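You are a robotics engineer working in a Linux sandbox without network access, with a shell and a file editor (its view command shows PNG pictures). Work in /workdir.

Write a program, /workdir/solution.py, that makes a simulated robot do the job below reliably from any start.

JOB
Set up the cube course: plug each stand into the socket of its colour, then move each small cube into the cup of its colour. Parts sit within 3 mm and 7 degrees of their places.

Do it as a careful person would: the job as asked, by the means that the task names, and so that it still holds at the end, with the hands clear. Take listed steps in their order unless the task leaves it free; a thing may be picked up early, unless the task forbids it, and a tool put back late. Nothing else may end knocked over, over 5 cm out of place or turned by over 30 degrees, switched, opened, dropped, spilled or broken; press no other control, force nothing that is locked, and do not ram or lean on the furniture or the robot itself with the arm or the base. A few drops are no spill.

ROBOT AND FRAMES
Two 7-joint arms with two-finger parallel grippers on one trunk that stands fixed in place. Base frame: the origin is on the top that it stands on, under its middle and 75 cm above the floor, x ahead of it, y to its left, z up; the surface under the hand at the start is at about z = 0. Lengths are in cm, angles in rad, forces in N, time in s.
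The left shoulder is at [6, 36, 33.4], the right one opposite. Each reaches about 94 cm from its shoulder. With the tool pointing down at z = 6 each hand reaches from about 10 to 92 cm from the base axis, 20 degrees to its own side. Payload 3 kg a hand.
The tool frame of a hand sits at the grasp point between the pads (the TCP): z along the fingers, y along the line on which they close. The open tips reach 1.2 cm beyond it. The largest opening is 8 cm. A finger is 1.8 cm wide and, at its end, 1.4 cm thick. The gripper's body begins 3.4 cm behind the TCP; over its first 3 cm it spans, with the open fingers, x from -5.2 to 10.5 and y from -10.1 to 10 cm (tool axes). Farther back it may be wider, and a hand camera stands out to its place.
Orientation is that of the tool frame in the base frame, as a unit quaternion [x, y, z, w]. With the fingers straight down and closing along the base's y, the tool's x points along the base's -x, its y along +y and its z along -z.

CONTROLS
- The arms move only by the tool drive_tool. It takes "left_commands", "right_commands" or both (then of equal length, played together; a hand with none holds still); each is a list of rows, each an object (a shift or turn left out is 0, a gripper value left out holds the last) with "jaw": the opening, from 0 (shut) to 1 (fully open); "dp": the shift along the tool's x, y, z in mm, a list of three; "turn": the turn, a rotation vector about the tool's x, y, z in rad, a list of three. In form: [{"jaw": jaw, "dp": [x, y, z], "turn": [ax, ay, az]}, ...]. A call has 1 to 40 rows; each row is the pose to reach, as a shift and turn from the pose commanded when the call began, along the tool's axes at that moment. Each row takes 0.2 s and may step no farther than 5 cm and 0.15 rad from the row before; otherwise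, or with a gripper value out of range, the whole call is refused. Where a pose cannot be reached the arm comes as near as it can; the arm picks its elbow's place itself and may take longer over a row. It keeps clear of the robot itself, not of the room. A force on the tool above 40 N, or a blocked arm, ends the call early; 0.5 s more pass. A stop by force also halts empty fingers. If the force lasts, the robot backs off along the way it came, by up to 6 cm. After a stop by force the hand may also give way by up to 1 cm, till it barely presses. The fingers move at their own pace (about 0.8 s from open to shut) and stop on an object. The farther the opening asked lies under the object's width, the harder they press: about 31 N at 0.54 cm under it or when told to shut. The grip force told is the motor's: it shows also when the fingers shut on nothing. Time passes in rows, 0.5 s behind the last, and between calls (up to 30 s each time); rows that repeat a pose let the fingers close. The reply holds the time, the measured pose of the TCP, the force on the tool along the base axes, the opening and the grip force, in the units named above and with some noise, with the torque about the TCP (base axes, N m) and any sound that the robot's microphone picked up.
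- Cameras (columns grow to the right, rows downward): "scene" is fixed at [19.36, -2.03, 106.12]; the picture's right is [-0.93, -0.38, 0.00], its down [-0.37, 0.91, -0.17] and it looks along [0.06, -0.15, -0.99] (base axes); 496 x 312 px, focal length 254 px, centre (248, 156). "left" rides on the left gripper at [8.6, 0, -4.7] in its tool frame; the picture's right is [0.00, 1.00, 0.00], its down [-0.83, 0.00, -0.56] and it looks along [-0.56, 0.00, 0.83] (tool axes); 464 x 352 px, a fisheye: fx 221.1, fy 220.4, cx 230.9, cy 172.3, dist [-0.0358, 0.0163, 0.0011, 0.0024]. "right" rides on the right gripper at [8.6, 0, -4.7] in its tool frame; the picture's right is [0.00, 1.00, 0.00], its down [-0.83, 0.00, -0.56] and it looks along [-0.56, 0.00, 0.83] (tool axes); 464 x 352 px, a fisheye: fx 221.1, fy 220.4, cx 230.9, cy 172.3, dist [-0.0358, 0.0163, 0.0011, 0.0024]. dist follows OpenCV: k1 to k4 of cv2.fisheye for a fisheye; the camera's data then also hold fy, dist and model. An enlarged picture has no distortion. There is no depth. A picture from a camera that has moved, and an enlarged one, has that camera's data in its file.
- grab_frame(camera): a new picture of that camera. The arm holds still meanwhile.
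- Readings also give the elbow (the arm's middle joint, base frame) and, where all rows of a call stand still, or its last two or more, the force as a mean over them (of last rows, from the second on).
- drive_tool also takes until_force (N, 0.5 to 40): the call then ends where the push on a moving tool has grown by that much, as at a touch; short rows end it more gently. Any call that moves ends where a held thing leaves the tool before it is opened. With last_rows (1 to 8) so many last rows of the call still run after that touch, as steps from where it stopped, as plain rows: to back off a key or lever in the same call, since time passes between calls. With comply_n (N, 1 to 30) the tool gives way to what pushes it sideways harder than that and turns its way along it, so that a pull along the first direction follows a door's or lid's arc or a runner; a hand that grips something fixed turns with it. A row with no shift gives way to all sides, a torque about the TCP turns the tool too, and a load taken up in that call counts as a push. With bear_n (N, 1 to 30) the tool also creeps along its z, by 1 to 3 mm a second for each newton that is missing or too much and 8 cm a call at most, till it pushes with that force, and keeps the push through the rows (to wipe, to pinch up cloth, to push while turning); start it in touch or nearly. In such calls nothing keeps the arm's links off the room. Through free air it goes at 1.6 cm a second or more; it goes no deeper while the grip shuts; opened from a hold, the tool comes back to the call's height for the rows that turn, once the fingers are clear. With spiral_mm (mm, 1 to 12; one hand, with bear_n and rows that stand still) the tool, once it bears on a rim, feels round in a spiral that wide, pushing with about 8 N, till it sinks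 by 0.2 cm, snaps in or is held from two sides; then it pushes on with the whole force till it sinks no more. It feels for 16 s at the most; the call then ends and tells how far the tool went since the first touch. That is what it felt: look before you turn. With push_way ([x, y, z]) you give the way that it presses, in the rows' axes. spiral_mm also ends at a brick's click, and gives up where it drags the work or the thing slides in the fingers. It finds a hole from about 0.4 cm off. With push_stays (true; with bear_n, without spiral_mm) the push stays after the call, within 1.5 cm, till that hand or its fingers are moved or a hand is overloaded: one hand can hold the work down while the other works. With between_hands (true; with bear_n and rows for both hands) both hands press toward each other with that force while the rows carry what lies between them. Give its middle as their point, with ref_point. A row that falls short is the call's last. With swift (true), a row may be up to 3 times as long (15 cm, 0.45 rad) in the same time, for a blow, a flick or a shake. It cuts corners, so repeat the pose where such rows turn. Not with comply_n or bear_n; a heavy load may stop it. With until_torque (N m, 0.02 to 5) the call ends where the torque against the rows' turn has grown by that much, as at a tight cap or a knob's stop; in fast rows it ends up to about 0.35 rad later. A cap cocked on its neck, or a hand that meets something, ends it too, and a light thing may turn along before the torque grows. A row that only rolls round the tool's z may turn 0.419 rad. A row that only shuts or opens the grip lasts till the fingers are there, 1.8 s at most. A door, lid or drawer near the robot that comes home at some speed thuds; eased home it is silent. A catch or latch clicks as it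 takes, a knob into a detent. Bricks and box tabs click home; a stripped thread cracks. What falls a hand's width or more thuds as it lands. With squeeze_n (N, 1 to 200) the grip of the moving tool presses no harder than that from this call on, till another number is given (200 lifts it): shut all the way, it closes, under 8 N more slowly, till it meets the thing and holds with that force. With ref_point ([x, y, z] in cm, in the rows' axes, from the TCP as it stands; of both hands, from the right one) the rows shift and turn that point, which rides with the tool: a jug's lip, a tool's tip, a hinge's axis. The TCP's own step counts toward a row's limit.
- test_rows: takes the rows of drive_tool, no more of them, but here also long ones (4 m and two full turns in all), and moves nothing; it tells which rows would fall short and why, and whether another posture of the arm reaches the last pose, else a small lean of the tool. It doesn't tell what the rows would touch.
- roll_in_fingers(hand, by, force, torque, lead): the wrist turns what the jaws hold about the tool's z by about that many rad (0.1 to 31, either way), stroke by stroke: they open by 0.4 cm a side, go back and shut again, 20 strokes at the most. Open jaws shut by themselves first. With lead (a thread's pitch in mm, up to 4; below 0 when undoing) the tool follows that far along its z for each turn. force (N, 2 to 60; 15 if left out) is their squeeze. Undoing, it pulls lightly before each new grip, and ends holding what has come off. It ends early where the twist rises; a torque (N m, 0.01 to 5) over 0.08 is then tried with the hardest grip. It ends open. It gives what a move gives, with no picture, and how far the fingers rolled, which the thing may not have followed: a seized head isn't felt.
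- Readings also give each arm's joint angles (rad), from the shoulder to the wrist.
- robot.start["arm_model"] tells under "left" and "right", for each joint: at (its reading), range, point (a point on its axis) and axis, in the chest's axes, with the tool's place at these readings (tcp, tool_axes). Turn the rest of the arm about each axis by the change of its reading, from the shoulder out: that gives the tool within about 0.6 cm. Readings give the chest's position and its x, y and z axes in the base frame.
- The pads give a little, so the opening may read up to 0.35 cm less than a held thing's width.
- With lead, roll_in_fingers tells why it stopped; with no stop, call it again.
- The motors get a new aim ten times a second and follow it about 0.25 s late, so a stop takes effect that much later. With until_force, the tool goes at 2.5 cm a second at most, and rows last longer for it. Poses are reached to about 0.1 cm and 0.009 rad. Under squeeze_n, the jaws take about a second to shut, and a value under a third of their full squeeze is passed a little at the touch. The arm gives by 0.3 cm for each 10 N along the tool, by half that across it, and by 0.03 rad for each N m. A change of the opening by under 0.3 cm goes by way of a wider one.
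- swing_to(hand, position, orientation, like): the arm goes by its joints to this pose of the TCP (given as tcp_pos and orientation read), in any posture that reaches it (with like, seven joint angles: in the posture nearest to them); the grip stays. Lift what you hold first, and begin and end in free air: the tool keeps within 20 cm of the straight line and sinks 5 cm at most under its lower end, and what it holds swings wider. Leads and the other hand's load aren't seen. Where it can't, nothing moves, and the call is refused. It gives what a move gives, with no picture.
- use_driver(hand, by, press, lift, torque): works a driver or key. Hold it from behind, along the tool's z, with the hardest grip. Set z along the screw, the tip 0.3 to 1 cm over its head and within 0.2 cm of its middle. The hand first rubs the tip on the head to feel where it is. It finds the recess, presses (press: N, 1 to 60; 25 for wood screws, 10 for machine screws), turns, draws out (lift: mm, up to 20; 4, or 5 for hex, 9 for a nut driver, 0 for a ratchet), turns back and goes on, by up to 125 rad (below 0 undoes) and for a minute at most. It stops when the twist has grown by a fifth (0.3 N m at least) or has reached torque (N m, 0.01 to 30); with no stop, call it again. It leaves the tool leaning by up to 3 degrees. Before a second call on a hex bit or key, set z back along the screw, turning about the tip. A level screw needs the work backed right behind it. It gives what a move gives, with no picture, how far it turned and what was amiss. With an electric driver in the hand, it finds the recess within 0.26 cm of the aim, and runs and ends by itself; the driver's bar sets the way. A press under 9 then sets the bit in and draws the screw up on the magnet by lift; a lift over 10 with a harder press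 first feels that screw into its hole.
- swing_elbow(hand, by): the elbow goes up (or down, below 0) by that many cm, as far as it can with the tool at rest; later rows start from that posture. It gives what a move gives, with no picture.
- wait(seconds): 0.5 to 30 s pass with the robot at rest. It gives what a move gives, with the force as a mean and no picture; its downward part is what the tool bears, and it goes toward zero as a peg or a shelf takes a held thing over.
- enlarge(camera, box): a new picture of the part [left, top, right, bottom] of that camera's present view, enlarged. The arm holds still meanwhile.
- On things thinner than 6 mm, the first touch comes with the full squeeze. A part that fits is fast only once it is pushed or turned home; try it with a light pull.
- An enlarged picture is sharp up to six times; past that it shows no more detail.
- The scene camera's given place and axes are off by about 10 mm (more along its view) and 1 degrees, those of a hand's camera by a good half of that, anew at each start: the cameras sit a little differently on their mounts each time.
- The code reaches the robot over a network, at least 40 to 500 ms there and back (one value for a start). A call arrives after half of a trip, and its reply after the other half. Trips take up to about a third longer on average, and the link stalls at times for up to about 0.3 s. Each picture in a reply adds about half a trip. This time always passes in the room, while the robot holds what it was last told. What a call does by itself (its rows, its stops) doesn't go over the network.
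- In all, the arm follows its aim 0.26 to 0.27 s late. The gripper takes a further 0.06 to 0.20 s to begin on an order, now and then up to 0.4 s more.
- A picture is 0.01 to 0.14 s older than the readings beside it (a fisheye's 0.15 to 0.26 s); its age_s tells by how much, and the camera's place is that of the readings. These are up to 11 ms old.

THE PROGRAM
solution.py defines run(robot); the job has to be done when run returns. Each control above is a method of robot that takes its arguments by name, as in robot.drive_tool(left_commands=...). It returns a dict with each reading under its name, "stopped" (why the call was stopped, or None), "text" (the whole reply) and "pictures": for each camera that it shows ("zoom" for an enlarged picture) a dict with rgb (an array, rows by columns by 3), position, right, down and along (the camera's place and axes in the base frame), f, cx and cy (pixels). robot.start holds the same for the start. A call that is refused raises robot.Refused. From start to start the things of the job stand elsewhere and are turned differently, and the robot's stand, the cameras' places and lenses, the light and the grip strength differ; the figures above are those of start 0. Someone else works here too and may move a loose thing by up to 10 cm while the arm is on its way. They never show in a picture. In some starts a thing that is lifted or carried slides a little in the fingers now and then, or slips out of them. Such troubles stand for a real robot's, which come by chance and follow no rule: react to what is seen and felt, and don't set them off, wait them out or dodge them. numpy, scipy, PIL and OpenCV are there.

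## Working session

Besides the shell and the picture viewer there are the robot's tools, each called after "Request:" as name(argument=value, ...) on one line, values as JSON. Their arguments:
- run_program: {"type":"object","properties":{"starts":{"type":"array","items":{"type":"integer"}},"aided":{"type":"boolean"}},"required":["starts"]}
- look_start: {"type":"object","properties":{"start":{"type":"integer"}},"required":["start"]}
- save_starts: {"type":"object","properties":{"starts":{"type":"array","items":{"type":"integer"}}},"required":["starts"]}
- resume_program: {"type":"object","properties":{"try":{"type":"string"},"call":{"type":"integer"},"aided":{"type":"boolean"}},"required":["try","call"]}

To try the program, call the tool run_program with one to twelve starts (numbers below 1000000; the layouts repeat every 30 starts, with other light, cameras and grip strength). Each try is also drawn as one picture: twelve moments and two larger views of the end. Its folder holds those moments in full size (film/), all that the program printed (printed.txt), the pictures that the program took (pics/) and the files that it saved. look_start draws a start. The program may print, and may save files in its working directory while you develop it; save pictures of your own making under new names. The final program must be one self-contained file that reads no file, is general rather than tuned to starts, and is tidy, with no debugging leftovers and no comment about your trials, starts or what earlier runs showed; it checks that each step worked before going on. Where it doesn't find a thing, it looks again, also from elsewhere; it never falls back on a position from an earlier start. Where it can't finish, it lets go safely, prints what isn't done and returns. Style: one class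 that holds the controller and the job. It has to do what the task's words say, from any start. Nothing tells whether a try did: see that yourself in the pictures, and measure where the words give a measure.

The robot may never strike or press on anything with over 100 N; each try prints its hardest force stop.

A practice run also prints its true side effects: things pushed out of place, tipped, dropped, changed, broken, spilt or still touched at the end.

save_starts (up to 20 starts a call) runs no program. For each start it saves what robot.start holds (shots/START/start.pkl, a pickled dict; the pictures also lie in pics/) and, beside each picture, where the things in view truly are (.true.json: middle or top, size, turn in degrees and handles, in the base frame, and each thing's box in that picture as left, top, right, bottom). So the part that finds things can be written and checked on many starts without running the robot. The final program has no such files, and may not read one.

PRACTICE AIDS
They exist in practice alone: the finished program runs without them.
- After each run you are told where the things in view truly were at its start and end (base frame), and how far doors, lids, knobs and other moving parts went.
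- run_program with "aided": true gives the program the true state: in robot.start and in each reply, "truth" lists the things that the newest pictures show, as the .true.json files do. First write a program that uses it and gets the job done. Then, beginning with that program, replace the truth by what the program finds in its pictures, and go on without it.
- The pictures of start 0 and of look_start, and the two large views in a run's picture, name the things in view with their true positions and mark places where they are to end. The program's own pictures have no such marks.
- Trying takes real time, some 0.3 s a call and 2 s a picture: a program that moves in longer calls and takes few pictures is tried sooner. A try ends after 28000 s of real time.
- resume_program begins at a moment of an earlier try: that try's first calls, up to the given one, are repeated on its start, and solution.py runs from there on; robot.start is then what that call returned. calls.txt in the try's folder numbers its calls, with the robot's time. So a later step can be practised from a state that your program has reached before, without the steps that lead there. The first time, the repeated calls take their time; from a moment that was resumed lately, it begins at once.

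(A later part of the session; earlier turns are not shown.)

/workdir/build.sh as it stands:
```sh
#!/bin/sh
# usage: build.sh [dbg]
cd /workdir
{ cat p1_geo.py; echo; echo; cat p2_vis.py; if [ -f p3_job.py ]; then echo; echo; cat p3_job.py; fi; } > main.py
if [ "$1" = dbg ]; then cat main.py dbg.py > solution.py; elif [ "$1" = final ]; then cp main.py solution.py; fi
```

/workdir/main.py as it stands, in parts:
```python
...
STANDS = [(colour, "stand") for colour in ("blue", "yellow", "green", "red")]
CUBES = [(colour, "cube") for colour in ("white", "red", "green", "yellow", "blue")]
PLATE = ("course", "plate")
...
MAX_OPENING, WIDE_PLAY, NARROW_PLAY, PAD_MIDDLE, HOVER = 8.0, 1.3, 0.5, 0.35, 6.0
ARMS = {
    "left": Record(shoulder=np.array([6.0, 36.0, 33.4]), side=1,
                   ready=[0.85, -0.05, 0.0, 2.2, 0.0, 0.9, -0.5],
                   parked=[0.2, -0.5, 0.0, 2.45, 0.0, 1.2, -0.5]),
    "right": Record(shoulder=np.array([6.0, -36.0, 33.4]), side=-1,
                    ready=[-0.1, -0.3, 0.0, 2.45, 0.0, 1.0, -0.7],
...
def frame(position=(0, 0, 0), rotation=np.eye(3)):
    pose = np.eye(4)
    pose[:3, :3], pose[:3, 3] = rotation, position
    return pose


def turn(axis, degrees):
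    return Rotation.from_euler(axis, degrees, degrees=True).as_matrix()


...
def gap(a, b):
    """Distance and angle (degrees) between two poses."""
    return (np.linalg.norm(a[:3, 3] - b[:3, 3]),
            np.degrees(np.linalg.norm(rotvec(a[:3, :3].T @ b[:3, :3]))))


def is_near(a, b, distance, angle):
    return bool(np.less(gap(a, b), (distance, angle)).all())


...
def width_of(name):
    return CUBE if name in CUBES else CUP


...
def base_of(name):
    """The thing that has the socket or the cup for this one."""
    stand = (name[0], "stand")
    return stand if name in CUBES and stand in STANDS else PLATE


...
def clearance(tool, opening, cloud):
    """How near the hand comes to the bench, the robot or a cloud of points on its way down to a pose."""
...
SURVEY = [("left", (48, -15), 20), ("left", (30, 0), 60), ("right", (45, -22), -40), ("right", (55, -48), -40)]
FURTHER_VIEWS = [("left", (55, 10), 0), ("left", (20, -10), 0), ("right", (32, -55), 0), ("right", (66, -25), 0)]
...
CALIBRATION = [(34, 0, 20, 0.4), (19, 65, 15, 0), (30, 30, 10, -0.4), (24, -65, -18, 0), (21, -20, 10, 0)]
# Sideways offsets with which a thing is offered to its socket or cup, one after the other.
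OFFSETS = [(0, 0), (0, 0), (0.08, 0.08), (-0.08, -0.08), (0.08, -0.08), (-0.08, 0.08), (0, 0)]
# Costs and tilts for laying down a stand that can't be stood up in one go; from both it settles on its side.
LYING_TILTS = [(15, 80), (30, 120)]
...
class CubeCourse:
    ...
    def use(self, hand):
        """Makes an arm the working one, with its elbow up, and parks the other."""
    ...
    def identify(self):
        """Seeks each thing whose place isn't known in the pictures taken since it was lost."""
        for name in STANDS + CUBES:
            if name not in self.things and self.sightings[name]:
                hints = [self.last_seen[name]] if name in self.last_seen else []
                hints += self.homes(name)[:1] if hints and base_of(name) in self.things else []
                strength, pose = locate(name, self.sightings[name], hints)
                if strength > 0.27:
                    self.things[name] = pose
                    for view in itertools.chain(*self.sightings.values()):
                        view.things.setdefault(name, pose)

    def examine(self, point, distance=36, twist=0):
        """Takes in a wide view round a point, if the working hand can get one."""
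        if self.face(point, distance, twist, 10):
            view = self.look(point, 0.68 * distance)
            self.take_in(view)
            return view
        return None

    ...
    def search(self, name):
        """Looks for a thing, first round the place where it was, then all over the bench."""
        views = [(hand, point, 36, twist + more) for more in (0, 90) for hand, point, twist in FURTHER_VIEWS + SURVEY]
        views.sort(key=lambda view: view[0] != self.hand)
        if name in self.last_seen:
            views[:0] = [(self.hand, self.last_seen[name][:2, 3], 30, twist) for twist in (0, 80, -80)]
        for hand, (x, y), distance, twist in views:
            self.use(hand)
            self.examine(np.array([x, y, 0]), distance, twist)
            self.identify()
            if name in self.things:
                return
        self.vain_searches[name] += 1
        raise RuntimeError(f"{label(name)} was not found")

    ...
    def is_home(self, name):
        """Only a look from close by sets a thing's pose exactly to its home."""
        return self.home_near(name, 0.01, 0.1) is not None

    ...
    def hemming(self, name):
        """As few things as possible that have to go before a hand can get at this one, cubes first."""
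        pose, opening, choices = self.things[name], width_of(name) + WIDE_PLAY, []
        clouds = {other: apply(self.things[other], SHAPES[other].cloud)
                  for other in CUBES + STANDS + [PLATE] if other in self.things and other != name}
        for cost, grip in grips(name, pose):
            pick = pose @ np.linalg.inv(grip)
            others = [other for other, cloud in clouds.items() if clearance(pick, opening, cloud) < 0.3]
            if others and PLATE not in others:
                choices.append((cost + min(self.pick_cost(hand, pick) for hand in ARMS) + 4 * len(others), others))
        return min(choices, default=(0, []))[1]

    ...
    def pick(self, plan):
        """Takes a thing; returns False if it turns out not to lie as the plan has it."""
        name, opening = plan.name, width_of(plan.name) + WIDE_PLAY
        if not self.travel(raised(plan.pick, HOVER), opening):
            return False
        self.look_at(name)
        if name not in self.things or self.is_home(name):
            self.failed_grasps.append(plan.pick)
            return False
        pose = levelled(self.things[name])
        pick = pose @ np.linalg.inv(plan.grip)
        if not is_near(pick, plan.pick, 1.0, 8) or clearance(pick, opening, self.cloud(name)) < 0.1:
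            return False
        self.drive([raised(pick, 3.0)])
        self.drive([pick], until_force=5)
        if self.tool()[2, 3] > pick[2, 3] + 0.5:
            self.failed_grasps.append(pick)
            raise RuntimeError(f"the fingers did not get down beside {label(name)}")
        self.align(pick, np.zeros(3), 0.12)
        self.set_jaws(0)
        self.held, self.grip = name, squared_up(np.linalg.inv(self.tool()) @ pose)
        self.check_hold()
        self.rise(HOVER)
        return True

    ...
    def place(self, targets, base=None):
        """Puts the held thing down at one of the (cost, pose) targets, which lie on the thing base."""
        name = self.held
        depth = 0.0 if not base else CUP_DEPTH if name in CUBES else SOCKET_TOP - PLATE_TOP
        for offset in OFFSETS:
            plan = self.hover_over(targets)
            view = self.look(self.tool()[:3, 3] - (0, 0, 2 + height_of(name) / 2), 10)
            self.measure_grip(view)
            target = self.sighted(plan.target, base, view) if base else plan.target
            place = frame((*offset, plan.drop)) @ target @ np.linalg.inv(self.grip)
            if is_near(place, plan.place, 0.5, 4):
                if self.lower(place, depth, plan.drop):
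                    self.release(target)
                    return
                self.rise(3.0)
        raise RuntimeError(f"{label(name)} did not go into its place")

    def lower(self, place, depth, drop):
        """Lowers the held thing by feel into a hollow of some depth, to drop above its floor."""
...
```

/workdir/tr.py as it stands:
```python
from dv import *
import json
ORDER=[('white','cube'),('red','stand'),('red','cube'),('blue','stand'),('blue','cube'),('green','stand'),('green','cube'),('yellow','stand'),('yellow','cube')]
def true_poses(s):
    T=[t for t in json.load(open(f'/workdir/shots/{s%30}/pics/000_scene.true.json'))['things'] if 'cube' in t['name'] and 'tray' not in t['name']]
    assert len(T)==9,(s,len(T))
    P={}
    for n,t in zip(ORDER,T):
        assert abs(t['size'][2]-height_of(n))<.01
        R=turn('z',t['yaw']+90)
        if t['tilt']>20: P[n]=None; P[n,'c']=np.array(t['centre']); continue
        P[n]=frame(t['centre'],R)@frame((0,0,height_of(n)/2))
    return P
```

```bash
cd /workdir && cat dbg.py; echo -----; cat setup_test.py; echo -----; cat lg.sh; echo ----; cat s1.py; ls runs
```

```text
# ======== DEV WRAPPER ========
import pickle, time, traceback, os
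np.set_printoptions(precision=2, suppress=True, linewidth=200)
_LOG = open('log.txt', 'w'); _S = Record(depth=0, n=0, views=[], job=None, t0=time.time(), calls=0)
def _log(*a): print(' ' * _S.depth + ' '.join(str(x) for x in a), file=_LOG, flush=True)
def _p(p): return '%s y%.1f t%.1f' % (p[:3, 3], yaw_of(p) if tilt_of(p) < 90 else yaw_of(p[:3, :3] @ DOWN), min(tilt_of(p), 180 - tilt_of(p)))
def _f(x):
    if isinstance(x, np.ndarray): return _p(x) if x.shape == (4, 4) else str(x) if x.size < 8 else 'arr'
    if isinstance(x, tuple) and x and isinstance(x[0], str): return x[0][0] + x[1][0]
    if isinstance(x, Record):
        if hasattr(x, 'place'): return 'plan(%s c%.1f drop%.2f grip%s pick %s place %s)' % (x.hand, x.cost, x.drop, x.grip[:3, 3], _p(x.pick) if hasattr(x, 'pick') else '-', _p(x.place))
        return 'view%s' % getattr(x, 'n', '')
    if isinstance(x, list): return '[%d]' % len(x)
    if isinstance(x, float): return '%.2f' % x
    return str(x)[:30]
class _Robot:
    def __init__(s, r): s.r, s.start, s.Refused = r, r.start, r.Refused
    def __getattr__(s, k):
        def call(**kw):
            out = getattr(s.r, k)(**kw); _S.calls += 1; h = _S.job.hand
            if k == 'test_rows':
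                if 'short' in out['text']: _log('#%d test:' % _S.calls, out['text'][:230].replace('\n', ' '))
            elif k != 'enlarge':
                T = frame(out[h + '_tcp_pos'], Rotation.from_quat(out[h + '_orientation']).as_matrix())
                _log('#%d %s t%.0f' % (_S.calls, k[:5], out['t']), {a: b for a, b in kw.items() if 'command' not in a and k == 'drive_tool'} or '', _p(T), 'F', out[h + '_contact_force'], 'w', out[h + '_grip_width'], 'j3 %.2f' % out[h + '_joint angles'][2], 'STOP ' + str(out['stopped'])[:90] if out['stopped'] else '', 'SOUND ' + out['text'][out['text'].find('sound'):][:60] if 'sound' in out['text'] else '')
            else: _S.pic = out['pictures']['zoom']; _S.truth = out.get('truth')
            return out
        return call
def _wrap(name):
    fn = getattr(CubeCourse, name)
    def w(self, *a, **k):
        _log('>' + name, *map(_f, a)); _S.depth += 1
        try: r = fn(self, *a, **k)
        except Exception as e: _log('!!', repr(e)); raise
        finally: _S.depth -= 1
        if r is not None and r is not True: _log('<' + name, _f(r))
        return r
    setattr(CubeCourse, name, w)
for _n in 'survey calibrate search move study put_aside dig_out choose pick place hover_over lower release recover inspect resting_places forget'.split(): _wrap(_n)
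_look, _track, _locate, _mg = CubeCourse.look, CubeCourse.track, locate, CubeCourse.measure_grip
def look(self, point, radius):
    v = _look(self, point, radius); v.n = _S.n; _S.n += 1
    _S.views.append(dict(pic=_S.pic, nominal=v.nominal, pose=v.pose, own=v.own, before=dict(v.things), after=v.things, hand=self.hand, held=self.held, tool=self.tool(), truth=_S.truth))
    _log('#%d LOOK view%d f%.0f' % (_S.calls, v.n, v.f)); return v
def track(self, name, view, subject):
    p = self.things[name]; _track(self, name, view, subject)
    if self.things.get(name) is not p:
        q = self.things.get(name, fit(name, p, [view], SIDEWAYS, FAR[1:]))
        _log('track', _f(name), 'LOST' if name not in self.things else '' if subject else 'MOVED', _p(q), 'moved %s %.1f' % (q[:3, 3] - p[:3, 3], gap(p, q)[1]), 'score %.2f/%.2f' % agreement(view, name, q), peg_votes(view, name, q) if period_of(name) > 90 else '')
def locate(name, views, hints=()):
    t = time.time(); e, p = _locate(name, views, hints)
    _log('locate', _f(name), [v.n for v in views], 'ev %.2f' % e, _p(p) if p is not None else None, '%.1fs' % (time.time() - t)); return e, p
def measure_grip(self, view):
    g = self.grip; _mg(self, view); n = self.held; b = base_of(n)
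    seen = fit(b, self.things[b], [view], FIXED) if b in self.things else None
    _log('grip', self.grip[:3, 3], 'change', (self.grip - g)[:3, 3], np.degrees(rotvec(self.grip[:3, :3] @ g[:3, :3].T)), 'score %.2f/%.2f' % agreement(view, n, self.things[n]), peg_votes(view, n, self.things[n]) if period_of(n) > 90 else '',
         '' if seen is None else '| base %s %.2f score %.2f/%.2f' % ((seen - self.things[b])[:3, 3], gap(seen, self.things[b])[1], *agreement(view, b, seen)))
CubeCourse.look, CubeCourse.track, CubeCourse.measure_grip = look, track, measure_grip
def run(robot):
    job = _S.job = CubeCourse(_Robot(robot))
    try: job.work()
    except Exception: _log(traceback.format_exc()); print(traceback.format_exc()[-600:])
    for h, m in job.mounts.items(): _log('MOUNT', h, m[:3, 3], np.degrees(rotvec(m)))
    for n, p in job.things.items(): _log('END', _f(n), _p(p))
    print('t %.0f real %.0f cpu %.0f views %d attempts' % (job.readings['t'], time.time() - _S.t0, time.process_time(), _S.n), list(job.attempts.values()))
    for v in _S.views: v['pic'] = {**v['pic'], 'rgb': cv2.imencode('.png', v['pic']['rgb'])[1]}
    pickle.dump(_S.views, open('views.pkl', 'wb'))
-----


# ======== DEV: arrange an awkward scene by placing things, then run the job ========
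_run = run
def _carry(job, name, targets):
    for _ in range(3):
        plan = job.choose(job.plans(name, targets))
        if job.pick(plan): job.place(targets); return
def _rests(job, name, tilt):
    spots = [middle_of(name, p) * (1, 1, 0) for c, p in job.resting_places(name)[::36]]
    rests = [on_bench(name, turn('z', yaw) @ turn('y', tilt) @ turn('z', side)) for yaw in range(0, 360, 45) for side in range(0, 360, 90)]
    return [(0.3 * i, frame(s - middle_of(name, r) * (1, 1, 0)) @ r) for i, s in enumerate(spots) for r in rests]
def _peg_grips(name, pose):
    for az in range(0, 360, 90):
        if abs((pose @ spin(az))[2, 1]) > 0.4: continue
        for lean, shift in itertools.product(range(-120, 121, 5), (0, -0.4, 0.4, -0.7, 0.7)):
            tool = spin(az) @ frame((shift, 0, -min(height_of(name) - 1.4, 5)), turn('y', lean) @ DOWN) @ frame((0, 0, -PAD_MIDDLE))
            if lean_of(pose @ tool) < 40: yield 3 * shift ** 2, np.linalg.inv(tool)
def run(robot):
    global grips, CLUTTER_TOP
    rb = _Robot(robot); job = _S.job = CubeCourse(rb)
    k = int(robot.start['pictures']['scene']['rgb'].sum()) % 7
    job.survey(); job.find_all()
    try:
        if k < 4:
            name = STANDS[k]; print('SETUP invert', name); keep = grips, CLUTTER_TOP; CLUTTER_TOP = 0.8
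            try:
                if tilt_of(job.things[name]) < 20: _carry(job, name, _rests(job, name, 65))
                job.find_all(); grips = _peg_grips
                _carry(job, name, _rests(job, name, 160))
            finally: grips, CLUTTER_TOP = keep
            job.find_all(); print('SETUP result', _p(job.things[name]), 'tilt %.0f' % tilt_of(job.things[name]))
        else:
            name = CUBES[(2, 3, 4)[k - 4]]; print('SETUP on plate', name)
            y = (0.8, -0.8, 1.5)[k - 4]
            targets = [(0, job.things[PLATE] @ frame((5.0, y, PLATE_TOP + CUBE), turn('z', 8 + a))) for a in range(0, 360, 90)]
            _carry(job, name, targets)
    except Exception as e: print('SETUP failed', repr(e)); job.attempt(job.recover)
    job.withdraw(ARMS[job.hand].ready)
    _log('======== JOB')
    init = CubeCourse.__init__
    def again(self, r): init(self, r); self.readings = job.readings; self.robot = rb
    CubeCourse.__init__ = again
    _run(robot)
-----
#!/bin/sh
# digest of a run's log: only the unusual
for r in "$@"; do d=$(ls -d /workdir/runs/*$r | tail -1); echo "== $d"; python - $d <<'PY'
import sys,re
cur=''
for l in open(sys.argv[1]+'/log.txt'):
    t=l.strip()
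    if t.startswith('>move'): cur=t.split()[1]
    show=any(k in t for k in ('!!','LOST','MOVED','>put_aside','>study wc','>study bs','>search','<pick False','<lower False','SOUND','Traceback','Error','<choose None'))
    m=re.search(r'score (\d\.\d\d)',t)
    if m and min([float(a) for a,b in re.findall(r'score (\d\.\d\d)/(\d\.\d\d)',t) if float(b)>0]+[1])<0.7: show=True
    if 'STOP' in t and 'as much as was asked' not in t: show=True
    if t.startswith('grip'):
        n=[float(x) for x in re.findall(r'-?\d+\.\d*',t.split('change')[1].split('score')[0])]
        show|=max(map(abs,n[:3]))>0.25 or max(map(abs,n[3:]))>3
    if t.startswith('locate') and float(t.split('ev ')[1].split()[0])<0.4: show=True
    if t.startswith('<choose plan') and float(t.split(' c')[1].split()[0])>3.5: show=True
    if show: print(cur,t[:190])
print('tests short:',sum('test:' in l for l in open(sys.argv[1]+'/log.txt')))
PY
done
----
# symbolic offline test of the planner: one thing lies in a random pose
from tr import *
import sys,io,contextlib
PL={int(k):v for k,v in json.load(open('plates.json')).items()}
def natural(n,P):
    if tilt_of(P)<50: return P
    side=max(range(0,360,90),key=lambda a:-(P@spin(-a))[2,0]); Q=P@spin(-side)
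    peg=np.array(PEGS[n[0]])@turn('z',side)[0,:2]; slope=np.degrees(np.arctan2(CUP/2-peg.max(),height_of(n)-CUP_HEIGHT))
    R=on_bench(n,turn('z',np.degrees(np.arctan2(P[1,2],P[0,2])))@turn('y',90-slope)@turn('z',side))
    return frame((middle_of(n,P)-middle_of(n,R))*(1,1,0))@R
class Rb:
    class Refused(Exception): pass
class J(CubeCourse):
    def __init__(s,things):
        r=Rb(); r.start=pickle.load(open('shots/0/start.pkl','rb')); CubeCourse.__init__(s,r)
        s.things=things; s.hand='left'; s.trace=[]; s.victim=None; s.T=frame((45,0,30),DOWN)
    def tool(s,hand=None): return s.T if hasattr(s,'T') else CubeCourse.tool(s,hand)
    def survey(s): pass
    def use(s,h): s.hand=h
    def reaches(s,w): return True
    def route(s,*a): return []
    def study(s,n): pass
    def inspect(s): pass
    def withdraw(s,a): pass
    def recover(s): pass
    def examine(s,*a): return s
    def pick(s,plan):
        n=plan.name
        if n==s.victim:
            s.victim=None; s.things[n]=s.drop(n); s.trace.append('DROP'); raise RuntimeError('slip')
        s.held,s.grip=n,plan.grip; s.plan=plan; return True
    def place(s,targets,base=None):
        n,s.held=s.held,None; s.things[n]=natural(n,s.plan.target); s.trace.append(n[0][0]+n[1][0]+('' if base else '~%s%.0f'%(s.hand[0],tilt_of(s.plan.target))))
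    def drop(s,n):
        rng=s.rng; p0=s.things[n][:3,3]; h=s.homes(n)[0][:3,3]
        while True:
            a=rng.uniform(0,s.far); c=p0+(h-p0)*a+np.r_[rng.normal(0,3.5,2),0]; c[2]=0
            way=0 if n in CUBES else s.way if s.way is not None else rng.integers(2,len(RESTS[n]))
            R=turn('z',rng.uniform(0,360))@RESTS[n][way][0][:3,:3]; P=on_bench(n,R); P=frame(c-middle_of(n,P)*(1,1,0))@P
            pts=apply(P,SHAPES[n].cloud); loc=pts[:,:2]-s.things[PLATE][:2,3]
            on=(abs(loc)<np.array(PLATE_SIZE)/2).all(1)
            if 0<on.mean()<0.7: continue
            if on.any(): P=raised(P,1.3)
            if any(np.linalg.norm(pts[:,:2]-a.shoulder[:2],axis=1).min()<10 for a in ARMS.values()): continue
            if box_distance(load_boxes(n,np.eye(4)),P,(lambda c:c[c[:,2]>1.25])(s.cloud(n)))>0.03:
                s.info='%s at %s way %d plate %d'%(n,middle_of(n,P).round(1),way,on.any()); return P
import main
def spots(view,middle):
    out=[]; c=view.cloud()
    for p in [(62,-11),(35,5),(60,-25),(48,12),(56,-2),(48,-12),(55,-35)]:
        p=np.array([*p,0.]); 
        if np.linalg.norm(c[:,:2]-p[:2],axis=1).min()>4: out.append(p)
    return out
main.bare_spots=spots
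def one(seed,kind,way=None,far=0.5):
    rng=np.random.default_rng(seed); L=int(rng.integers(30)); P=true_poses(L); things={PLATE:frame((*PL[L],0))}
    for n in STANDS+CUBES:
        things[n]=P[n]
        if P[n] is None: R=RESTS[n][2][rng.integers(24)]; things[n]=frame((P[n,'c']-middle_of(n,R))*(1,1,0))@R
    j=J(things); j.rng=rng; j.way=way; j.far=far; names=STANDS if kind=='s' else CUBES; j.victim=names[rng.integers(len(names))]
    with contextlib.redirect_stdout(io.StringIO()): j.work()
    return L,j
if __name__=='__main__':
    kind,way,far,a,b=sys.argv[1],eval(sys.argv[2]),float(sys.argv[3]),int(sys.argv[4]),int(sys.argv[5]); bad=0
    for seed in range(a,b):
        t=time.time(); L,j=one(seed,kind,way,far); ok=not j.undone(); bad+=not ok
        if not ok or len(j.trace)>12: print(seed,'L',L,'ok' if ok else 'FAIL',j.info,' '.join(j.trace),'%.0fs'%(time.time()-t),flush=True)
    print('failed',bad,'of',b-a)
002_start1
004_start2
005_start2
006_start8
007_start8
008_start8
009_start6
010_start6
011_start1
011_start11
011_start13
011_start18
011_start20
011_start24
012_start0
013_start1
013_start11
013_start6
013_start8
014_start1
015_start31
015_start32
015_start35
015_start36
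015_start38
015_start39
015_start40
015_start43
015_start48
015_start50
016_start33
016_start34
016_start37
016_start41
016_start42
016_start44
016_start45
016_start46
016_start47
016_start49
016_start51
016_start61
017_start52
017_start53
017_start54
017_start55
017_start56
017_start57
017_start58
017_start59
017_start60
017_start66
017_start68
017_start91
018_start100
018_start102
018_start104
018_start105
018_start106
018_start107
018_start109
018_start111
```

```bash
cd /workdir && python - <<'PY'
import glob,re
for f in sorted(glob.glob('runs/01[5678]*/log.txt')):
    L=[l.strip() for l in open(f)]
    i=0;act=False
    for i,l in enumerate(L):
        if l.startswith('>pick plan'):
            m=re.findall(r' t(\d+\.\d)',l)
            act=float(m[0])+float(m[1])>45
            if act: print(f.split('/')[1],[x for x in L[:i] if x.startswith('>move')][-1:] ,l[6:170])
        if act and (l.startswith('grip') or l.startswith('<lower') or l.startswith('!!') or l.startswith('>release')): print('     ',l[:150])
PY
```

```text
015_start31 ['>move bs'] plan(left c10.1 drop0.00 grip[-0.99  0.    0.44] pick [ 35.15 -13.97   3.59] y-2.6 t28.1 place [ 23.96 -26.55   9.15] y-89.2 t50.0)
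      grip [-1.   -0.03  0.55] change [-0.01 -0.03  0.13] [0.07 0.17 0.61] score 0.97/0.88  | base [-0.14 -0.01  0.  ] 0.28 score 0.82/0.72
      <lower True
      >release [ 23.83 -27.52   9.63] y-89.5 t0.0
015_start31 ['>move ys'] plan(right c10.1 drop0.00 grip[-0.4   0.   -0.22] pick [ 38.39 -34.9    3.67] y17.5 t34.3 place [ 28.68 -35.06   8.01] y-179.2 t35.0)
      grip [-0.66 -0.03 -0.11] change [-0.24 -0.03  0.18] [ 0.26  0.73 -0.23] score 0.89/0.93 [ 1.75 -1.75] | base [-0.05 -0.07 -0.  ] 0.80 score 0.67/0.65
      <lower True
      >release [ 28.32 -35.19   8.42] y180.0 t0.0
015_start31 ['>move rc'] plan(right c8.1 drop0.00 grip[ 0.45  0.   -0.43] pick [ 40.33 -53.64   3.12] y29.1 t29.8 place [ 19.47 -19.8    8.43] y90.8 t30.0)
      grip [ 0.44 -0.02 -0.45] change [ 0.03 -0.02 -0.08] [-0.05  0.66  0.53] score 0.99/0.71  | base [0.13 0.06 0.  ] 0.17 score 0.83/0.49
      <lower True
      >release [ 19.61 -19.91   9.03] y90.6 t0.0
      !! Refused('it found no way there; nothing moved')
      !! Refused('it found no way there; nothing moved')
015_start32 ['>move rs'] plan(left c6.8 drop0.00 grip[0.99 0.   0.26] pick [45.06 -6.09  3.32] y-114.0 t20.0 place [ 23.64 -14.9    5.58] y-179.9 t40.0)
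      grip [0.99 0.01 0.24] change [-0.04  0.01 -0.02] [-0.48 -0.86 -0.  ] score 0.98/0.88 [0. 0.] | base [0.07 0.03 0.  ] 0.02 score 0.90/0.78
      <lower True
      >release [ 24.63 -14.87   6.01] y0.1 t0.0
015_start36 ['>move rs'] plan(left c7.3 drop0.00 grip[-0.96 -0.    0.09] pick [ 33.4  -13.77   3.23] y179.7 t33.1 place [ 20.47 -14.93   5.63] y-179.9 t30.0)
      grip [-0.97  0.05  0.03] change [ 0.04  0.05 -0.08] [ 0.1  -0.48 -0.1 ] score 0.98/1.00 [ 1.22 -1.22] | base [-0.06 -0.    0.  ] 0.11 score 0.81/0.77
      <lower True
      >release [ 19.55 -14.92   6.03] y0.0 t0.0
015_start43 ['>move rs'] plan(left c7.4 drop0.00 grip[ 0.49  0.   -0.14] pick [41.16 -2.33  2.72] y-86.5 t15.2 place [19.76 -9.92  5.55] y0.3 t45.0)
      grip [ 0.48  0.02 -0.18] change [-0.08  0.02  0.08] [ 0.3  -0.15  0.07] score 0.95/0.83 [0. 0.] | base [-0.    0.12 -0.01] 0.05 score 0.88/0.31
      <lower True
      >release [19.5  -9.81  5.99] y-179.6 t0.0
015_start50 ['>move rs'] plan(left c7.5 drop0.00 grip[-0.96  0.    0.09] pick [47.48 -4.48  3.36] y2.8 t32.2 place [20.4  -9.92  5.65] y-179.6 t30.0)
      !! RuntimeError("the red stand can't be put down as it is held")
      !! RuntimeError("the red stand can't be put down as it is held")
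      !! RuntimeError("the red stand can't be put down as it is held")
      grip [-0.91  0.04 -0.04] change [ 0.03  0.04 -0.13] [-0.02 -0.79  0.  ] score 0.93/1.00 [ 1.32 -1.32] | base [ 0.14 -0.12  0.  ] 0.32 score 0.45/0.30
      >release [59.25 -3.75  4.76] y-89.6 t0.0
016_start41 ['>move rs'] plan(left c12.3 drop0.00 grip[ 0.97 -0.    0.52] pick [35.89 -0.74  3.45] y-100.0 t18.3 place [19.6  -8.92  5.51] y90.0 t55.0)
      grip [ 0.8  -0.05  0.47] change [-0.07 -0.05  0.02] [ 0.29  1.14 -0.21] score 0.99/0.78 [0. 0.] | base [ 0.02  0.01 -0.  ] 0.05 score 0.91/0.65
      <lower True
      >release [19.62 -9.89  6.01] y-0.0 t0.0
016_start61 ['>move rc'] plan(right c9.9 drop0.00 grip[ 0.45  0.   -0.43] pick [ 40.29 -53.78   3.23] y29.4 t30.2 place [ 19.59 -19.69   8.41] y89.8 t30.0)
      grip [ 0.4  -0.04 -0.4 ] change [-0.01 -0.04 -0.09] [-0.09 -0.12  0.21] score 0.98/0.66  | base [ 0.05  0.04 -0.  ] 0.05 score 0.90/0.49
      <lower True
      >release [ 19.64 -19.83   9.01] y89.9 t0.0
016_start61 ['>move yc'] plan(right c7.4 drop0.00 grip[ 0.45  0.   -0.43] pick [ 47.78 -57.12   3.47] y12.8 t30.0 place [ 28.52 -35.09  10.81] y-0.2 t30.0)
      grip [ 0.48 -0.03 -0.45] change [-0.06 -0.03 -0.02] [-0.16  1.2   0.04] score 0.97/0.69  | base [-0.01  0.08  0.  ] 0.20 score 0.99/0.46
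      <lower True
      >release [ 28.33 -35.01  11.41] y-0.4 t0.0
017_start53 ['>move bs'] plan(right c14.4 drop0.00 grip[-0.99  0.    0.44] pick [ 45.15 -27.17   3.73] y-42.9 t41.7 place [ 24.94 -22.5    9.2 ] y179.8 t50.0)
      !! RuntimeError("the blue stand can't be put down as it is held")
      !! RuntimeError("the blue stand can't be put down as it is held")
      !! RuntimeError("the blue stand can't be put down as it is held")
      !! RuntimeError("the blue stand can't be put down as it is held")
      !! RuntimeError("the blue stand can't be put down as it is held")
      >release [ 47.63 -12.99   5.18] y74.5 t60.1
017_start53 ['>move bs'] plan(right c8.4 drop0.00 grip[-1.51  0.    0.55] pick [ 46.84 -14.5    6.15] y81.1 t25.0 place [ 25.53 -22.5    9.27] y179.8 t35.0)
      !! RuntimeError('the blue stand is not between the fingers')
      !! RuntimeError('the blue stand is not between the fingers')
      !! RuntimeError('the blue stand is not between the fingers')
017_start53 ['>move ys'] plan(right c8.4 drop0.00 grip[-0.4   0.   -0.22] pick [ 38.04 -30.4    3.73] y14.0 t34.7 place [ 28.55 -30.11   8.07] y179.8 t35.0)
      grip [-0.44 -0.02 -0.16] change [-0.11 -0.02  0.11] [0.01 1.06 0.1 ] score 0.90/0.94 [ 2.06 -2.06] | base [ 0.1  -0.04 -0.01] 0.12 score 0.71/0.74
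      <lower True
      >release [ 28.47 -30.14   8.46] y180.0 t0.0
017_start53 ['>move bs'] plan(right c11.4 drop0.00 grip[-0.99  0.    0.44] pick [ 62.55 -10.45   3.15] y81.3 t37.6 place [ 24.94 -22.5    9.2 ] y179.8 t50.0)
      grip [-0.68 -0.04 -0.04] change [ 0.38 -0.04 -0.46] [-0.2  -4.54  0.34] score 0.90/0.91  | base [ 0.13 -0.06 -0.02] 0.19 score 0.70/0.76
      grip [-0.66 -0.04 -0.06] change [ 0.02 -0.01 -0.02] [-0.06 -0.21  0.06] score 0.88/0.92  | base [ 0.14 -0.04 -0.02] 0.18 score 0.73/0.69
      <lower True
      >release [ 24.11 -22.54   9.66] y-180.0 t0.0
017_start53 ['>move yc'] plan(right c6.1 drop0.00 grip[ 0.45  0.   -0.43] pick [ 63.5  -51.58   3.53] y-7.4 t30.1 place [ 28.53 -30.11  10.88] y-0.2 t30.0)
      grip [ 0.47 -0.01 -0.38] change [-0.05 -0.01  0.04] [-0.1   0.75  0.17] score 0.99/0.70  | base [ 0.05 -0.01 -0.  ] 0.03 score 0.97/0.50
      <lower True
      >release [ 28.4  -30.12  11.48] y89.9 t0.0
017_start57 ['>move ys'] plan(right c15.3 drop0.00 grip[0.9  0.   0.77] pick [ 46.74 -33.69   3.55] y120.4 t23.3 place [60.5  -3.47  6.58] y90.2 t70.0)
      grip [ 0.86 -0.01  0.6 ] change [ 0.02 -0.01 -0.02] [ 0.06 -0.35 -0.61] score 0.98/0.75 [0. 0.] | base [ 0.05 -0.01 -0.  ] 0.12 score 0.70/0.08
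      >release [60.5  -4.5   7.16] y90.2 t0.0
017_start57 ['>move bs'] plan(right c10.8 drop0.00 grip[-0.54  0.   -0.1 ] pick [ 40.93 -15.75   3.23] y4.5 t34.8 place [ 29.26 -17.49   9.2 ] y-179.8 t50.0)
      grip [-0.45 -0.02 -0.13] change [ 0.04 -0.02 -0.02] [ 0.05 -1.1   0.17] score 0.99/0.93  | base [ 0.06  0.04 -0.02] 0.53 score 0.75/0.64
      <lower True
      >release [ 29.06 -17.45   9.66] y179.7 t0.0
017_start66 ['>move rs'] plan(right c8.0 drop0.00 grip[ 0.49  0.   -0.14] pick [ 33.2  -13.68   2.79] y-0.2 t17.7 place [ 19.84 -14.91   5.59] y0.0 t45.0)
      grip [ 0.51  0.01 -0.16] change [ 0.05  0.01 -0.04] [ 0.19 -1.82 -0.04] score 0.96/0.89 [0. 0.] | base [ 0.02 -0.    0.01] 0.02 score 0.91/0.35
      <lower True
      >release [ 19.61 -14.92   6.05] y-179.9 t0.0
017_start66 ['>move yc'] plan(right c6.0 drop0.00 grip[ 0.45  0.   -0.43] pick [ 50.55 -42.97   3.43] y61.9 t29.8 place [ 28.58 -30.1   10.84] y0.0 t30.0)
      grip [ 0.42  0.01 -0.5 ] change [ 0.03  0.01 -0.05] [0.17 0.84 0.08] score 0.99/0.70  | base [-0. -0.  0.] 0.06 score 0.99/0.49
      <lower True
      >release [ 28.4  -30.1   11.44] y-0.0 t0.0
017_start91 ['>move rc'] plan(right c10.0 drop0.00 grip[ 0.45  0.   -0.43] pick [ 40.32 -53.83   3.3 ] y29.1 t30.0 place [ 19.57 -19.73   8.43] y90.0 t30.0)
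      grip [ 0.56  0.08 -0.43] change [0.05 0.08 0.01] [-0.02 -0.34  0.05] score 0.96/0.70  | base [-0.04  0.01  0.  ] 0.21 score 0.88/0.49
      <lower True
      >release [ 19.53 -19.9    9.03] y89.8 t0.0
017_start91 ['>move yc'] plan(right c7.4 drop0.00 grip[ 0.45  0.   -0.43] pick [ 47.82 -57.27   3.25] y12.9 t29.9 place [ 28.53 -35.11  10.83] y-0.0 t30.0)
      grip [ 0.56  0.08 -0.42] change [ 0.1   0.08 -0.02] [ 0.01 -0.45 -0.35] score 0.96/0.70  | base [0.01 0.12 0.  ] 0.15 score 0.97/0.49
      <lower True
      >release [ 28.37 -34.99  11.43] y-0.2 t0.0
018_start100 [] plan(left c6.4 drop0.00 grip[-0.35 -0.   -0.26] pick [41.09 -9.    4.3 ] y-115.9 t29.9 place [33.    0.76  3.27] y-90.0 t35.0)
      grip [-0.44  0.   -0.45] change [ 0.06  0.   -0.15] [ 0.12 -1.03 -0.23] score 0.95/0.94 [ 1.5 -1.5] | base [0. 0. 0.] 0.00 score 0.00/0.00
      >release [33.    0.32  3.28] y180.0 t65.0
018_start100 [] plan(left c11.2 drop0.00 grip[-3.28 -0.    1.33] pick [33.07  3.54  2.64] y-90.1 t29.0 place [58.5   6.16  4.28] y-90.0 t60.0)
      grip [-3.3  -0.01  1.44] change [ 0.   -0.01  0.08] [0.06 2.74 0.05] score 1.00/0.44 [ 0.66 -0.66] | base [0. 0. 0.] 0.00 score 0.00/0.00
      >release [58.5   5.68  0.77] y0.0 t20.0
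018_start100 ['>move rs'] plan(left c35.7 drop0.00 grip[-2.18 -0.    3.46] pick [58.47  5.3   4.2 ] y-89.5 t35.1 place [64.75 -7.39  4.24] y-90.0 t25.0)
      grip [-2.2   0.01  3.45] change [-0.03  0.01  0.  ] [ 0.38 -0.49 -0.01] score 0.99/0.58 [ 0.82 -0.82] | base [ 0.13 -0.04 -0.01] 0.57 score 0.43/0.20
      >release [ 64.75 -10.83   2.02] y0.0 t60.0
018_start100 ['>move rs'] plan(right c10.0 drop0.00 grip[ 0.57  0.   -0.05] pick [ 64.79 -10.01   2.8 ] y90.1 t18.9 place [ 24.6  -14.6    5.53] y90.0 t55.0)
      grip [ 0.63  0.01 -0.15] change [0.01 0.01 0.  ] [-0.19  0.82 -0.03] score 0.99/0.89 [0. 0.] | base [ 0.   -0.02  0.01] 0.04 score 0.90/0.73
      <lower True
      >release [ 24.61 -14.91   6.04] y180.0 t0.0
018_start105 [] plan(right c6.8 drop0.00 grip[-0.24 -0.   -0.31] pick [ 42.71 -14.48   8.51] y91.0 t19.9 place [55.25 -8.33  4.48] y90.0 t45.0)
      !! RuntimeError('the blue stand is not between the fingers')
      !! RuntimeError('the blue stand is not between the fingers')
018_start105 ['>move bs'] plan(right c13.2 drop0.00 grip[ 0.9  -0.    0.77] pick [38.86 -9.07  4.34] y-56.9 t15.0 place [ 29.01 -16.45   9.07] y90.1 t70.0)
      grip [ 0.73 -0.05  0.78] change [-0.15 -0.05  0.06] [ 0.07  3.28 -0.06] score 0.97/0.77  | base [-0.02 -0.07 -0.  ] 0.16 score 0.95/0.11
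      <lower False
      grip [ 0.71 -0.06  0.78] change [-0.01 -0.01  0.  ] [-0.03  0.36  0.18] score 0.96/0.79  | base [-0.04 -0.06  0.  ] 0.01 score 0.88/0.13
      <lower False
      grip [ 0.72 -0.07  0.77] change [ 0.01 -0.01 -0.01] [-0.07  0.43  0.02] score 0.89/0.83  | base [-0.07 -0.02  0.01] 0.02 score 0.78/0.15
      <lower False
      grip [ 0.75 -0.05  0.76] change [ 0.03  0.02 -0.01] [ 0.13 -0.36 -0.32] score 0.93/0.80  | base [-0.03 -0.02  0.01] 0.12 score 0.74/0.19
      <lower False
      grip [ 0.74 -0.05  0.78] change [-0.   -0.    0.02] [ 0.   -0.53  0.23] score 0.96/0.78  | base [-0.04 -0.03  0.  ] 0.08 score 0.80/0.15
      <lower False
      grip [ 0.74 -0.04  0.79] change [-0.01  0.    0.01] [-0.01 -0.04  0.01] score 0.95/0.79  | base [-0.06 -0.06  0.01] 0.01 score 0.77/0.15
      <lower False
      grip [ 0.78 -0.05  0.76] change [ 0.04 -0.   -0.03] [-0.02  0.17  0.03] score 0.96/0.79  | base [-0.06 -0.04  0.01] 0.04 score 0.81/0.14
      <lower False
      !! RuntimeError('the blue stand did not go into its place')
      !! RuntimeError('the blue stand did not go into its place')
      grip [ 0.9  -0.06  0.72] change [ 0.12 -0.01 -0.05] [-0.12 -3.66  0.03] score 0.98/0.88  | base [-0.04  0.01  0.  ] 0.25 score 0.83/0.15
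      >release [ 54.75 -12.75   8.36] y-89.9 t0.0
018_start105 ['>move bs'] plan(left c12.8 drop0.00 grip[ 1.2  -0.    1.28] pick [ 52.31 -18.29   4.12] y-66.3 t14.0 place [ 30.68 -17.48   9.1 ] y0.1 t65.0)
      !! RuntimeError('the blue stand is not between the fingers')
      !! RuntimeError('the blue stand is not between the fingers')
018_start105 ['>move bs'] plan(left c10.6 drop0.00 grip[ 0.96 -0.    0.61] pick [ 50.63 -13.7    3.54] y-84.4 t21.4 place [ 28.01 -17.48   9.13] y-179.9 t60.0)
      grip [1.02 0.04 0.73] change [-0.02  0.04  0.04] [-0.17 -0.16  0.03] score 0.99/0.82  | base [-0.01 -0.03  0.  ] 0.01 score 0.87/0.37
      <lower True
      >release [ 29.   -17.51   9.65] y0.1 t0.0
018_start107 [] plan(right c7.0 drop0.00 grip[0.96 0.   0.09] pick [ 36.34 -26.8    7.4 ] y86.8 t29.9 place [62.75 -7.53  4.74] y90.0 t35.0)
      grip [0.91 0.   0.15] change [-0.1   0.    0.08] [ 0.03  0.56 -0.03] score 0.98/0.78 [ 0.01 -0.01] | base [0. 0. 0.] 0.00 score 0.00/0.00
      >release [62.75 -8.26  4.11] y90.0 t65.0
018_start107 [] plan(left c15.9 drop0.00 grip[-5.04  0.    0.61] pick [62.77 -2.82  2.  ] y-89.9 t18.7 place [58.5   7.98  5.8 ] y-90.0 t75.0)
      grip [-4.95  0.02  0.69] change [ 0.08  0.02 -0.04] [ 0.   8.5 -0.6] score 0.99/0.33 [ 0.86 -0.86] | base [0. 0. 0.] 0.00 score 0.00/0.00
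      grip [-4.93  0.01  0.72] change [ 0.02 -0.01  0.03] [-0.07  0.43  0.07] score 0.99/0.33 [ 0.84 -0.84] | base [0. 0. 0.] 0.00 score 0.00/0.00
      >release [58.5   7.27  0.77] y90.0 t20.0
018_start107 ['>move ys'] plan(right c35.6 drop0.00 grip[ 3.1  -0.    5.72] pick [58.19  7.13  6.8 ] y90.3 t29.4 place [62.   -3.32  5.43] y90.0 t30.0)
      grip [2.95 0.08 5.73] change [-0.05  0.08  0.  ] [-0.38 -0.84  0.38] score 0.95/0.85 [ 3.15 -3.15] | base [0. 0. 0.] 0.00 score 0.00/0.00
      >release [62.   -8.87  2.02] y-90.0 t60.0
018_start107 ['>move ys'] plan(right c9.3 drop0.00 grip[ 0.61  0.   -0.  ] pick [61.94 -7.17  2.86] y85.9 t17.4 place [54.75 -2.95  6.63] y90.0 t60.0)
      grip [ 0.66 -0.02  0.09] change [ 0.04 -0.02  0.  ] [-0.02 -0.83 -0.2 ] score 0.99/0.86 [0. 0.] | base [0. 0. 0.] 0.00 score 0.00/0.00
      >release [54.75 -3.25  7.16] y-90.0 t0.0
018_start109 ['>move rs'] plan(left c11.3 drop0.00 grip[ 0.97 -0.    0.52] pick [51.25 -4.52  3.36] y-89.9 t22.6 place [19.6  -8.89  5.5 ] y89.8 t55.0)
      grip [0.81 0.02 0.51] change [-0.1   0.02  0.05] [0.03 3.61 0.27] score 1.00/0.76 [0. 0.] | base [ 0.04 -0.09  0.01] 0.18 score 0.92/0.33
      <lower True
      >release [19.61 -9.98  6.  ] y-0.0 t0.0
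018_start111 [] plan(right c8.1 drop0.00 grip[-0.81 -0.   -0.22] pick [ 38.68 -23.01   6.19] y92.1 t9.8 place [51.25 -9.17  3.96] y90.0 t55.0)
      grip [-0.82  0.   -0.22] change [-0.01  0.    0.05] [ 0.41 -0.67  0.11] score 0.99/0.85 [ 0.63  0.08 -0.75  0.04] | base [ 0.03 -0.01 -0.  ] 0.13 scor
      >release [51.25 -8.53  3.43] y-90.0 t65.0
      !! AttributeError("'NoneType' object has no attribute 'name'")
018_start111 ['>move gs'] plan(right c8.2 drop0.00 grip[-0.97  0.    0.18] pick [51.3  -9.31  3.23] y89.9 t38.4 place [62.75 -5.65  5.55] y89.9 t35.0)
      !! RuntimeError('the green stand is not between the fingers')
      !! RuntimeError('the green stand is not between the fingers')
      !! RuntimeError('the green stand is not between the fingers')
      !! RuntimeError('the green stand is not between the fingers')
018_start111 ['>move gs'] plan(right c10.4 drop0.00 grip[-1.52 -0.    0.29] pick [57.21 -0.73  3.93] y81.6 t48.4 place [29.91 -9.9   6.88] y179.9 t25.0)
      grip [-1.42 -0.01  0.22] change [ 0.07 -0.01 -0.03] [ 0.05 -0.14 -0.02] score 0.91/0.88 [ 0.81  0.1  -1.02  0.11] | base [-0.    0.07 -0.01] 0.16 scor
      <lower True
      >release [28.43 -9.85  7.25] y-0.2 t0.0
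```

```bash
cd /workdir && python - <<'PY'
s=open('p3_job.py').read()
def rep(a,b):
    global s
    assert s.count(a)==1,(a,s.count(a)); s=s.replace(a,b)
rep('''# Sideways offsets with which a thing is offered to its socket or cup, one after the other.
OFFSETS = [(0, 0), (0, 0), (0.08, 0.08), (-0.08, -0.08), (0.08, -0.08), (-0.08, 0.08), (0, 0)]
''','''# How a thing is offered to its socket or cup, one way after the other: shifted along x and y or,
# since a peg may be hidden behind its own cup, leant a little (degrees).
OFFERS = [(0, 0, 0), (0, 0, 0), (0, 0, -2.5), (0, 0, 2.5), (0.08, 0.08, 0), (-0.08, -0.08, 0),
          (0.08, -0.08, 0), (-0.08, 0.08, 0), (0, 0, 0)]
''')
rep('''        for offset in OFFSETS:
            plan''','''        for x, y, lean in (offer for offer in OFFERS if name in STANDS or not offer[2]):
            plan''')
rep('''            place = frame((*offset, plan.drop)) @ target @ np.linalg.inv(self.grip)
            if is_near(place, plan.place, 0.5, 4):
                if self.lower(place, depth, plan.drop):
''','''            place = frame((x, y, plan.drop)) @ target @ np.linalg.inv(self.grip)
            if is_near(place, plan.place, 0.5, 4):
                if self.lower(place @ frame(rotation=turn("y", lean)), depth, plan.drop):
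''')
rep('''        name, opening = plan.name, width_of(plan.name) + WIDE_PLAY
        if not self.travel''','''        name, opening, was_home = plan.name, width_of(plan.name) + WIDE_PLAY, self.is_home(plan.name)
        if not self.travel''')
rep("if name not in self.things or self.is_home(name):\n            self.failed","if name not in self.things or self.is_home(name) != was_home:\n            self.failed")
rep('''                        view.things.setdefault(name, pose)
''','''                        view.things.setdefault(name, pose)
                elif strength > 0.1:
                    self.last_seen[name] = pose
''')
rep('''        """Looks for a thing, first round the place where it was, then all over the bench."""
        views = [(hand, point, 36, twist + more) for more in (0, 90) for hand, point, twist in FURTHER_VIEWS + SURVEY]
        views.sort(key=lambda view: view[0] != self.hand)
        if name in self.last_seen:
            views[:0] = [(self.hand, self.last_seen[name][:2, 3], 30, twist) for twist in (0, 80, -80)]
        for hand, (x, y), distance, twist in views:
            self.use(hand)
            self.examine(np.array([x, y, 0]), distance, twist)
            self.identify()
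            if name in self.things:
                return
''','''        """Looks for a thing from close by wherever it was or seems to be, and else all over the bench."""
        views = [(hand, point, 36, twist + more) for more in (0, 90) for hand, point, twist in FURTHER_VIEWS + SURVEY]
        leads = []
        while views:
            lead = self.last_seen.get(name)
            if lead is not None and all(gap(lead, other)[0] > 8 for other in leads):
                leads.append(lead)
                views[:0] = [(hand, lead[:2, 3], 30, twist) for hand in ARMS for twist in (0, 80, -80)]
            views.sort(key=lambda view: (view[2], view[0] != self.hand))
            hand, (x, y), distance, twist = views.pop(0)
            self.use(hand)
            self.examine(np.array([x, y, 0]), distance, twist)
            self.identify()
            if name in self.things:
                return
''')
rep('''            others = [other for other, cloud in clouds.items() if clearance(pick, opening, cloud) < 0.3]
            if others and PLATE not in others:
''','''            others = [other for other, cloud in clouds.items() if clearance(pick, opening, cloud) < 0.3]
            others[:0] = [cube for cube in CUBES if cube not in others and base_of(cube) in others and self.is_home(cube)]
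            if others and PLATE not in others:
''')
open('p3_job.py','w').write(s)
PY
./build.sh dbg; python -c "import ast;ast.parse(open('main.py').read())"; export OMP_NUM_THREADS=1; nproc
(python s1.py s None 1 0 25 &
python s1.py c None 1.0 0 40 &
python s1.py c None 1.0 40 80 & wait) 2>&1 | tail -30
```

```text
1
Still running in the background as job /tmp/bash_jobs.1000/2d98ed68b38b (pid 6082).
```

```bash
cat /tmp/bash_jobs.1000/2d98ed68b38b/stdout /tmp/bash_jobs.1000/2d98ed68b38b/stderr; cd /workdir; cat main.py dbg.py setup_test.py > solution.py
```

```text
1
1 L 14 ok ('green', 'stand') at [ 33.7 -18.    2. ] way 3 plate 0 bs ys DROP gs~r80 gs~r0 gs rs wc~r0 wc rc gc yc bc 28s
1 L 14 ok ('green', 'cube') at [ 30.2 -16.2   3.3] way 0 plate 1 bs ys gs rs wc~r0 wc rc DROP bs~l0 gc~l0 bs gc yc bc 87s
4 L 21 ok ('red', 'stand') at [21.3 -2.6  1.7] way 2 plate 0 bs ys gs DROP rs~l80 rs~r0 rs wc~r0 wc rc gc yc bc 45s
7 L 28 ok ('green', 'stand') at [ 43.5 -24.4   1.8] way 2 plate 0 bs ys DROP gs~l80 gs~r0 gs rs wc~r0 wc rc gc yc bc 37s
55 L 28 ok ('blue', 'cube') at [ 29.4 -16.7   3.3] way 0 plate 1 bs ys gs rs wc~r0 wc rc gc yc DROP bs~l0 bc~l0 bs bc 87s
13 L 26 ok ('blue', 'cube') at [ 30.  -16.4   3.3] way 0 plate 1 bs ys gs rs wc~r0 wc rc gc yc DROP yc~l0 bc~l0 yc bc 85s
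16 L 16 ok ('green', 'stand') at [ 37.3 -20.4   2. ] way 3 plate 0 bs ys DROP rs ys~l0 gs~l80 ys gs wc rc gc yc bc 45s
62 L 13 ok ('green', 'cube') at [ 29.2 -19.    3.3] way 0 plate 1 rs bs ys gs wc~r0 wc rc DROP bs~l0 gc~l0 bs gc yc bc 57s
failed 0 of 25
76 L 16 ok ('blue', 'cube') at [ 27.5 -15.4   3.3] way 0 plate 1 bs ys gs rs wc rc gc yc DROP bs~l0 bc~l0 bs bc 46s
failed 0 of 40
78 L 21 ok ('green', 'cube') at [ 28.6 -14.7   3.3] way 0 plate 1 bs ys gs rs wc~r0 wc rc DROP gs~r0 gc~r0 gs gc yc bc 50s
failed 0 of 40
```

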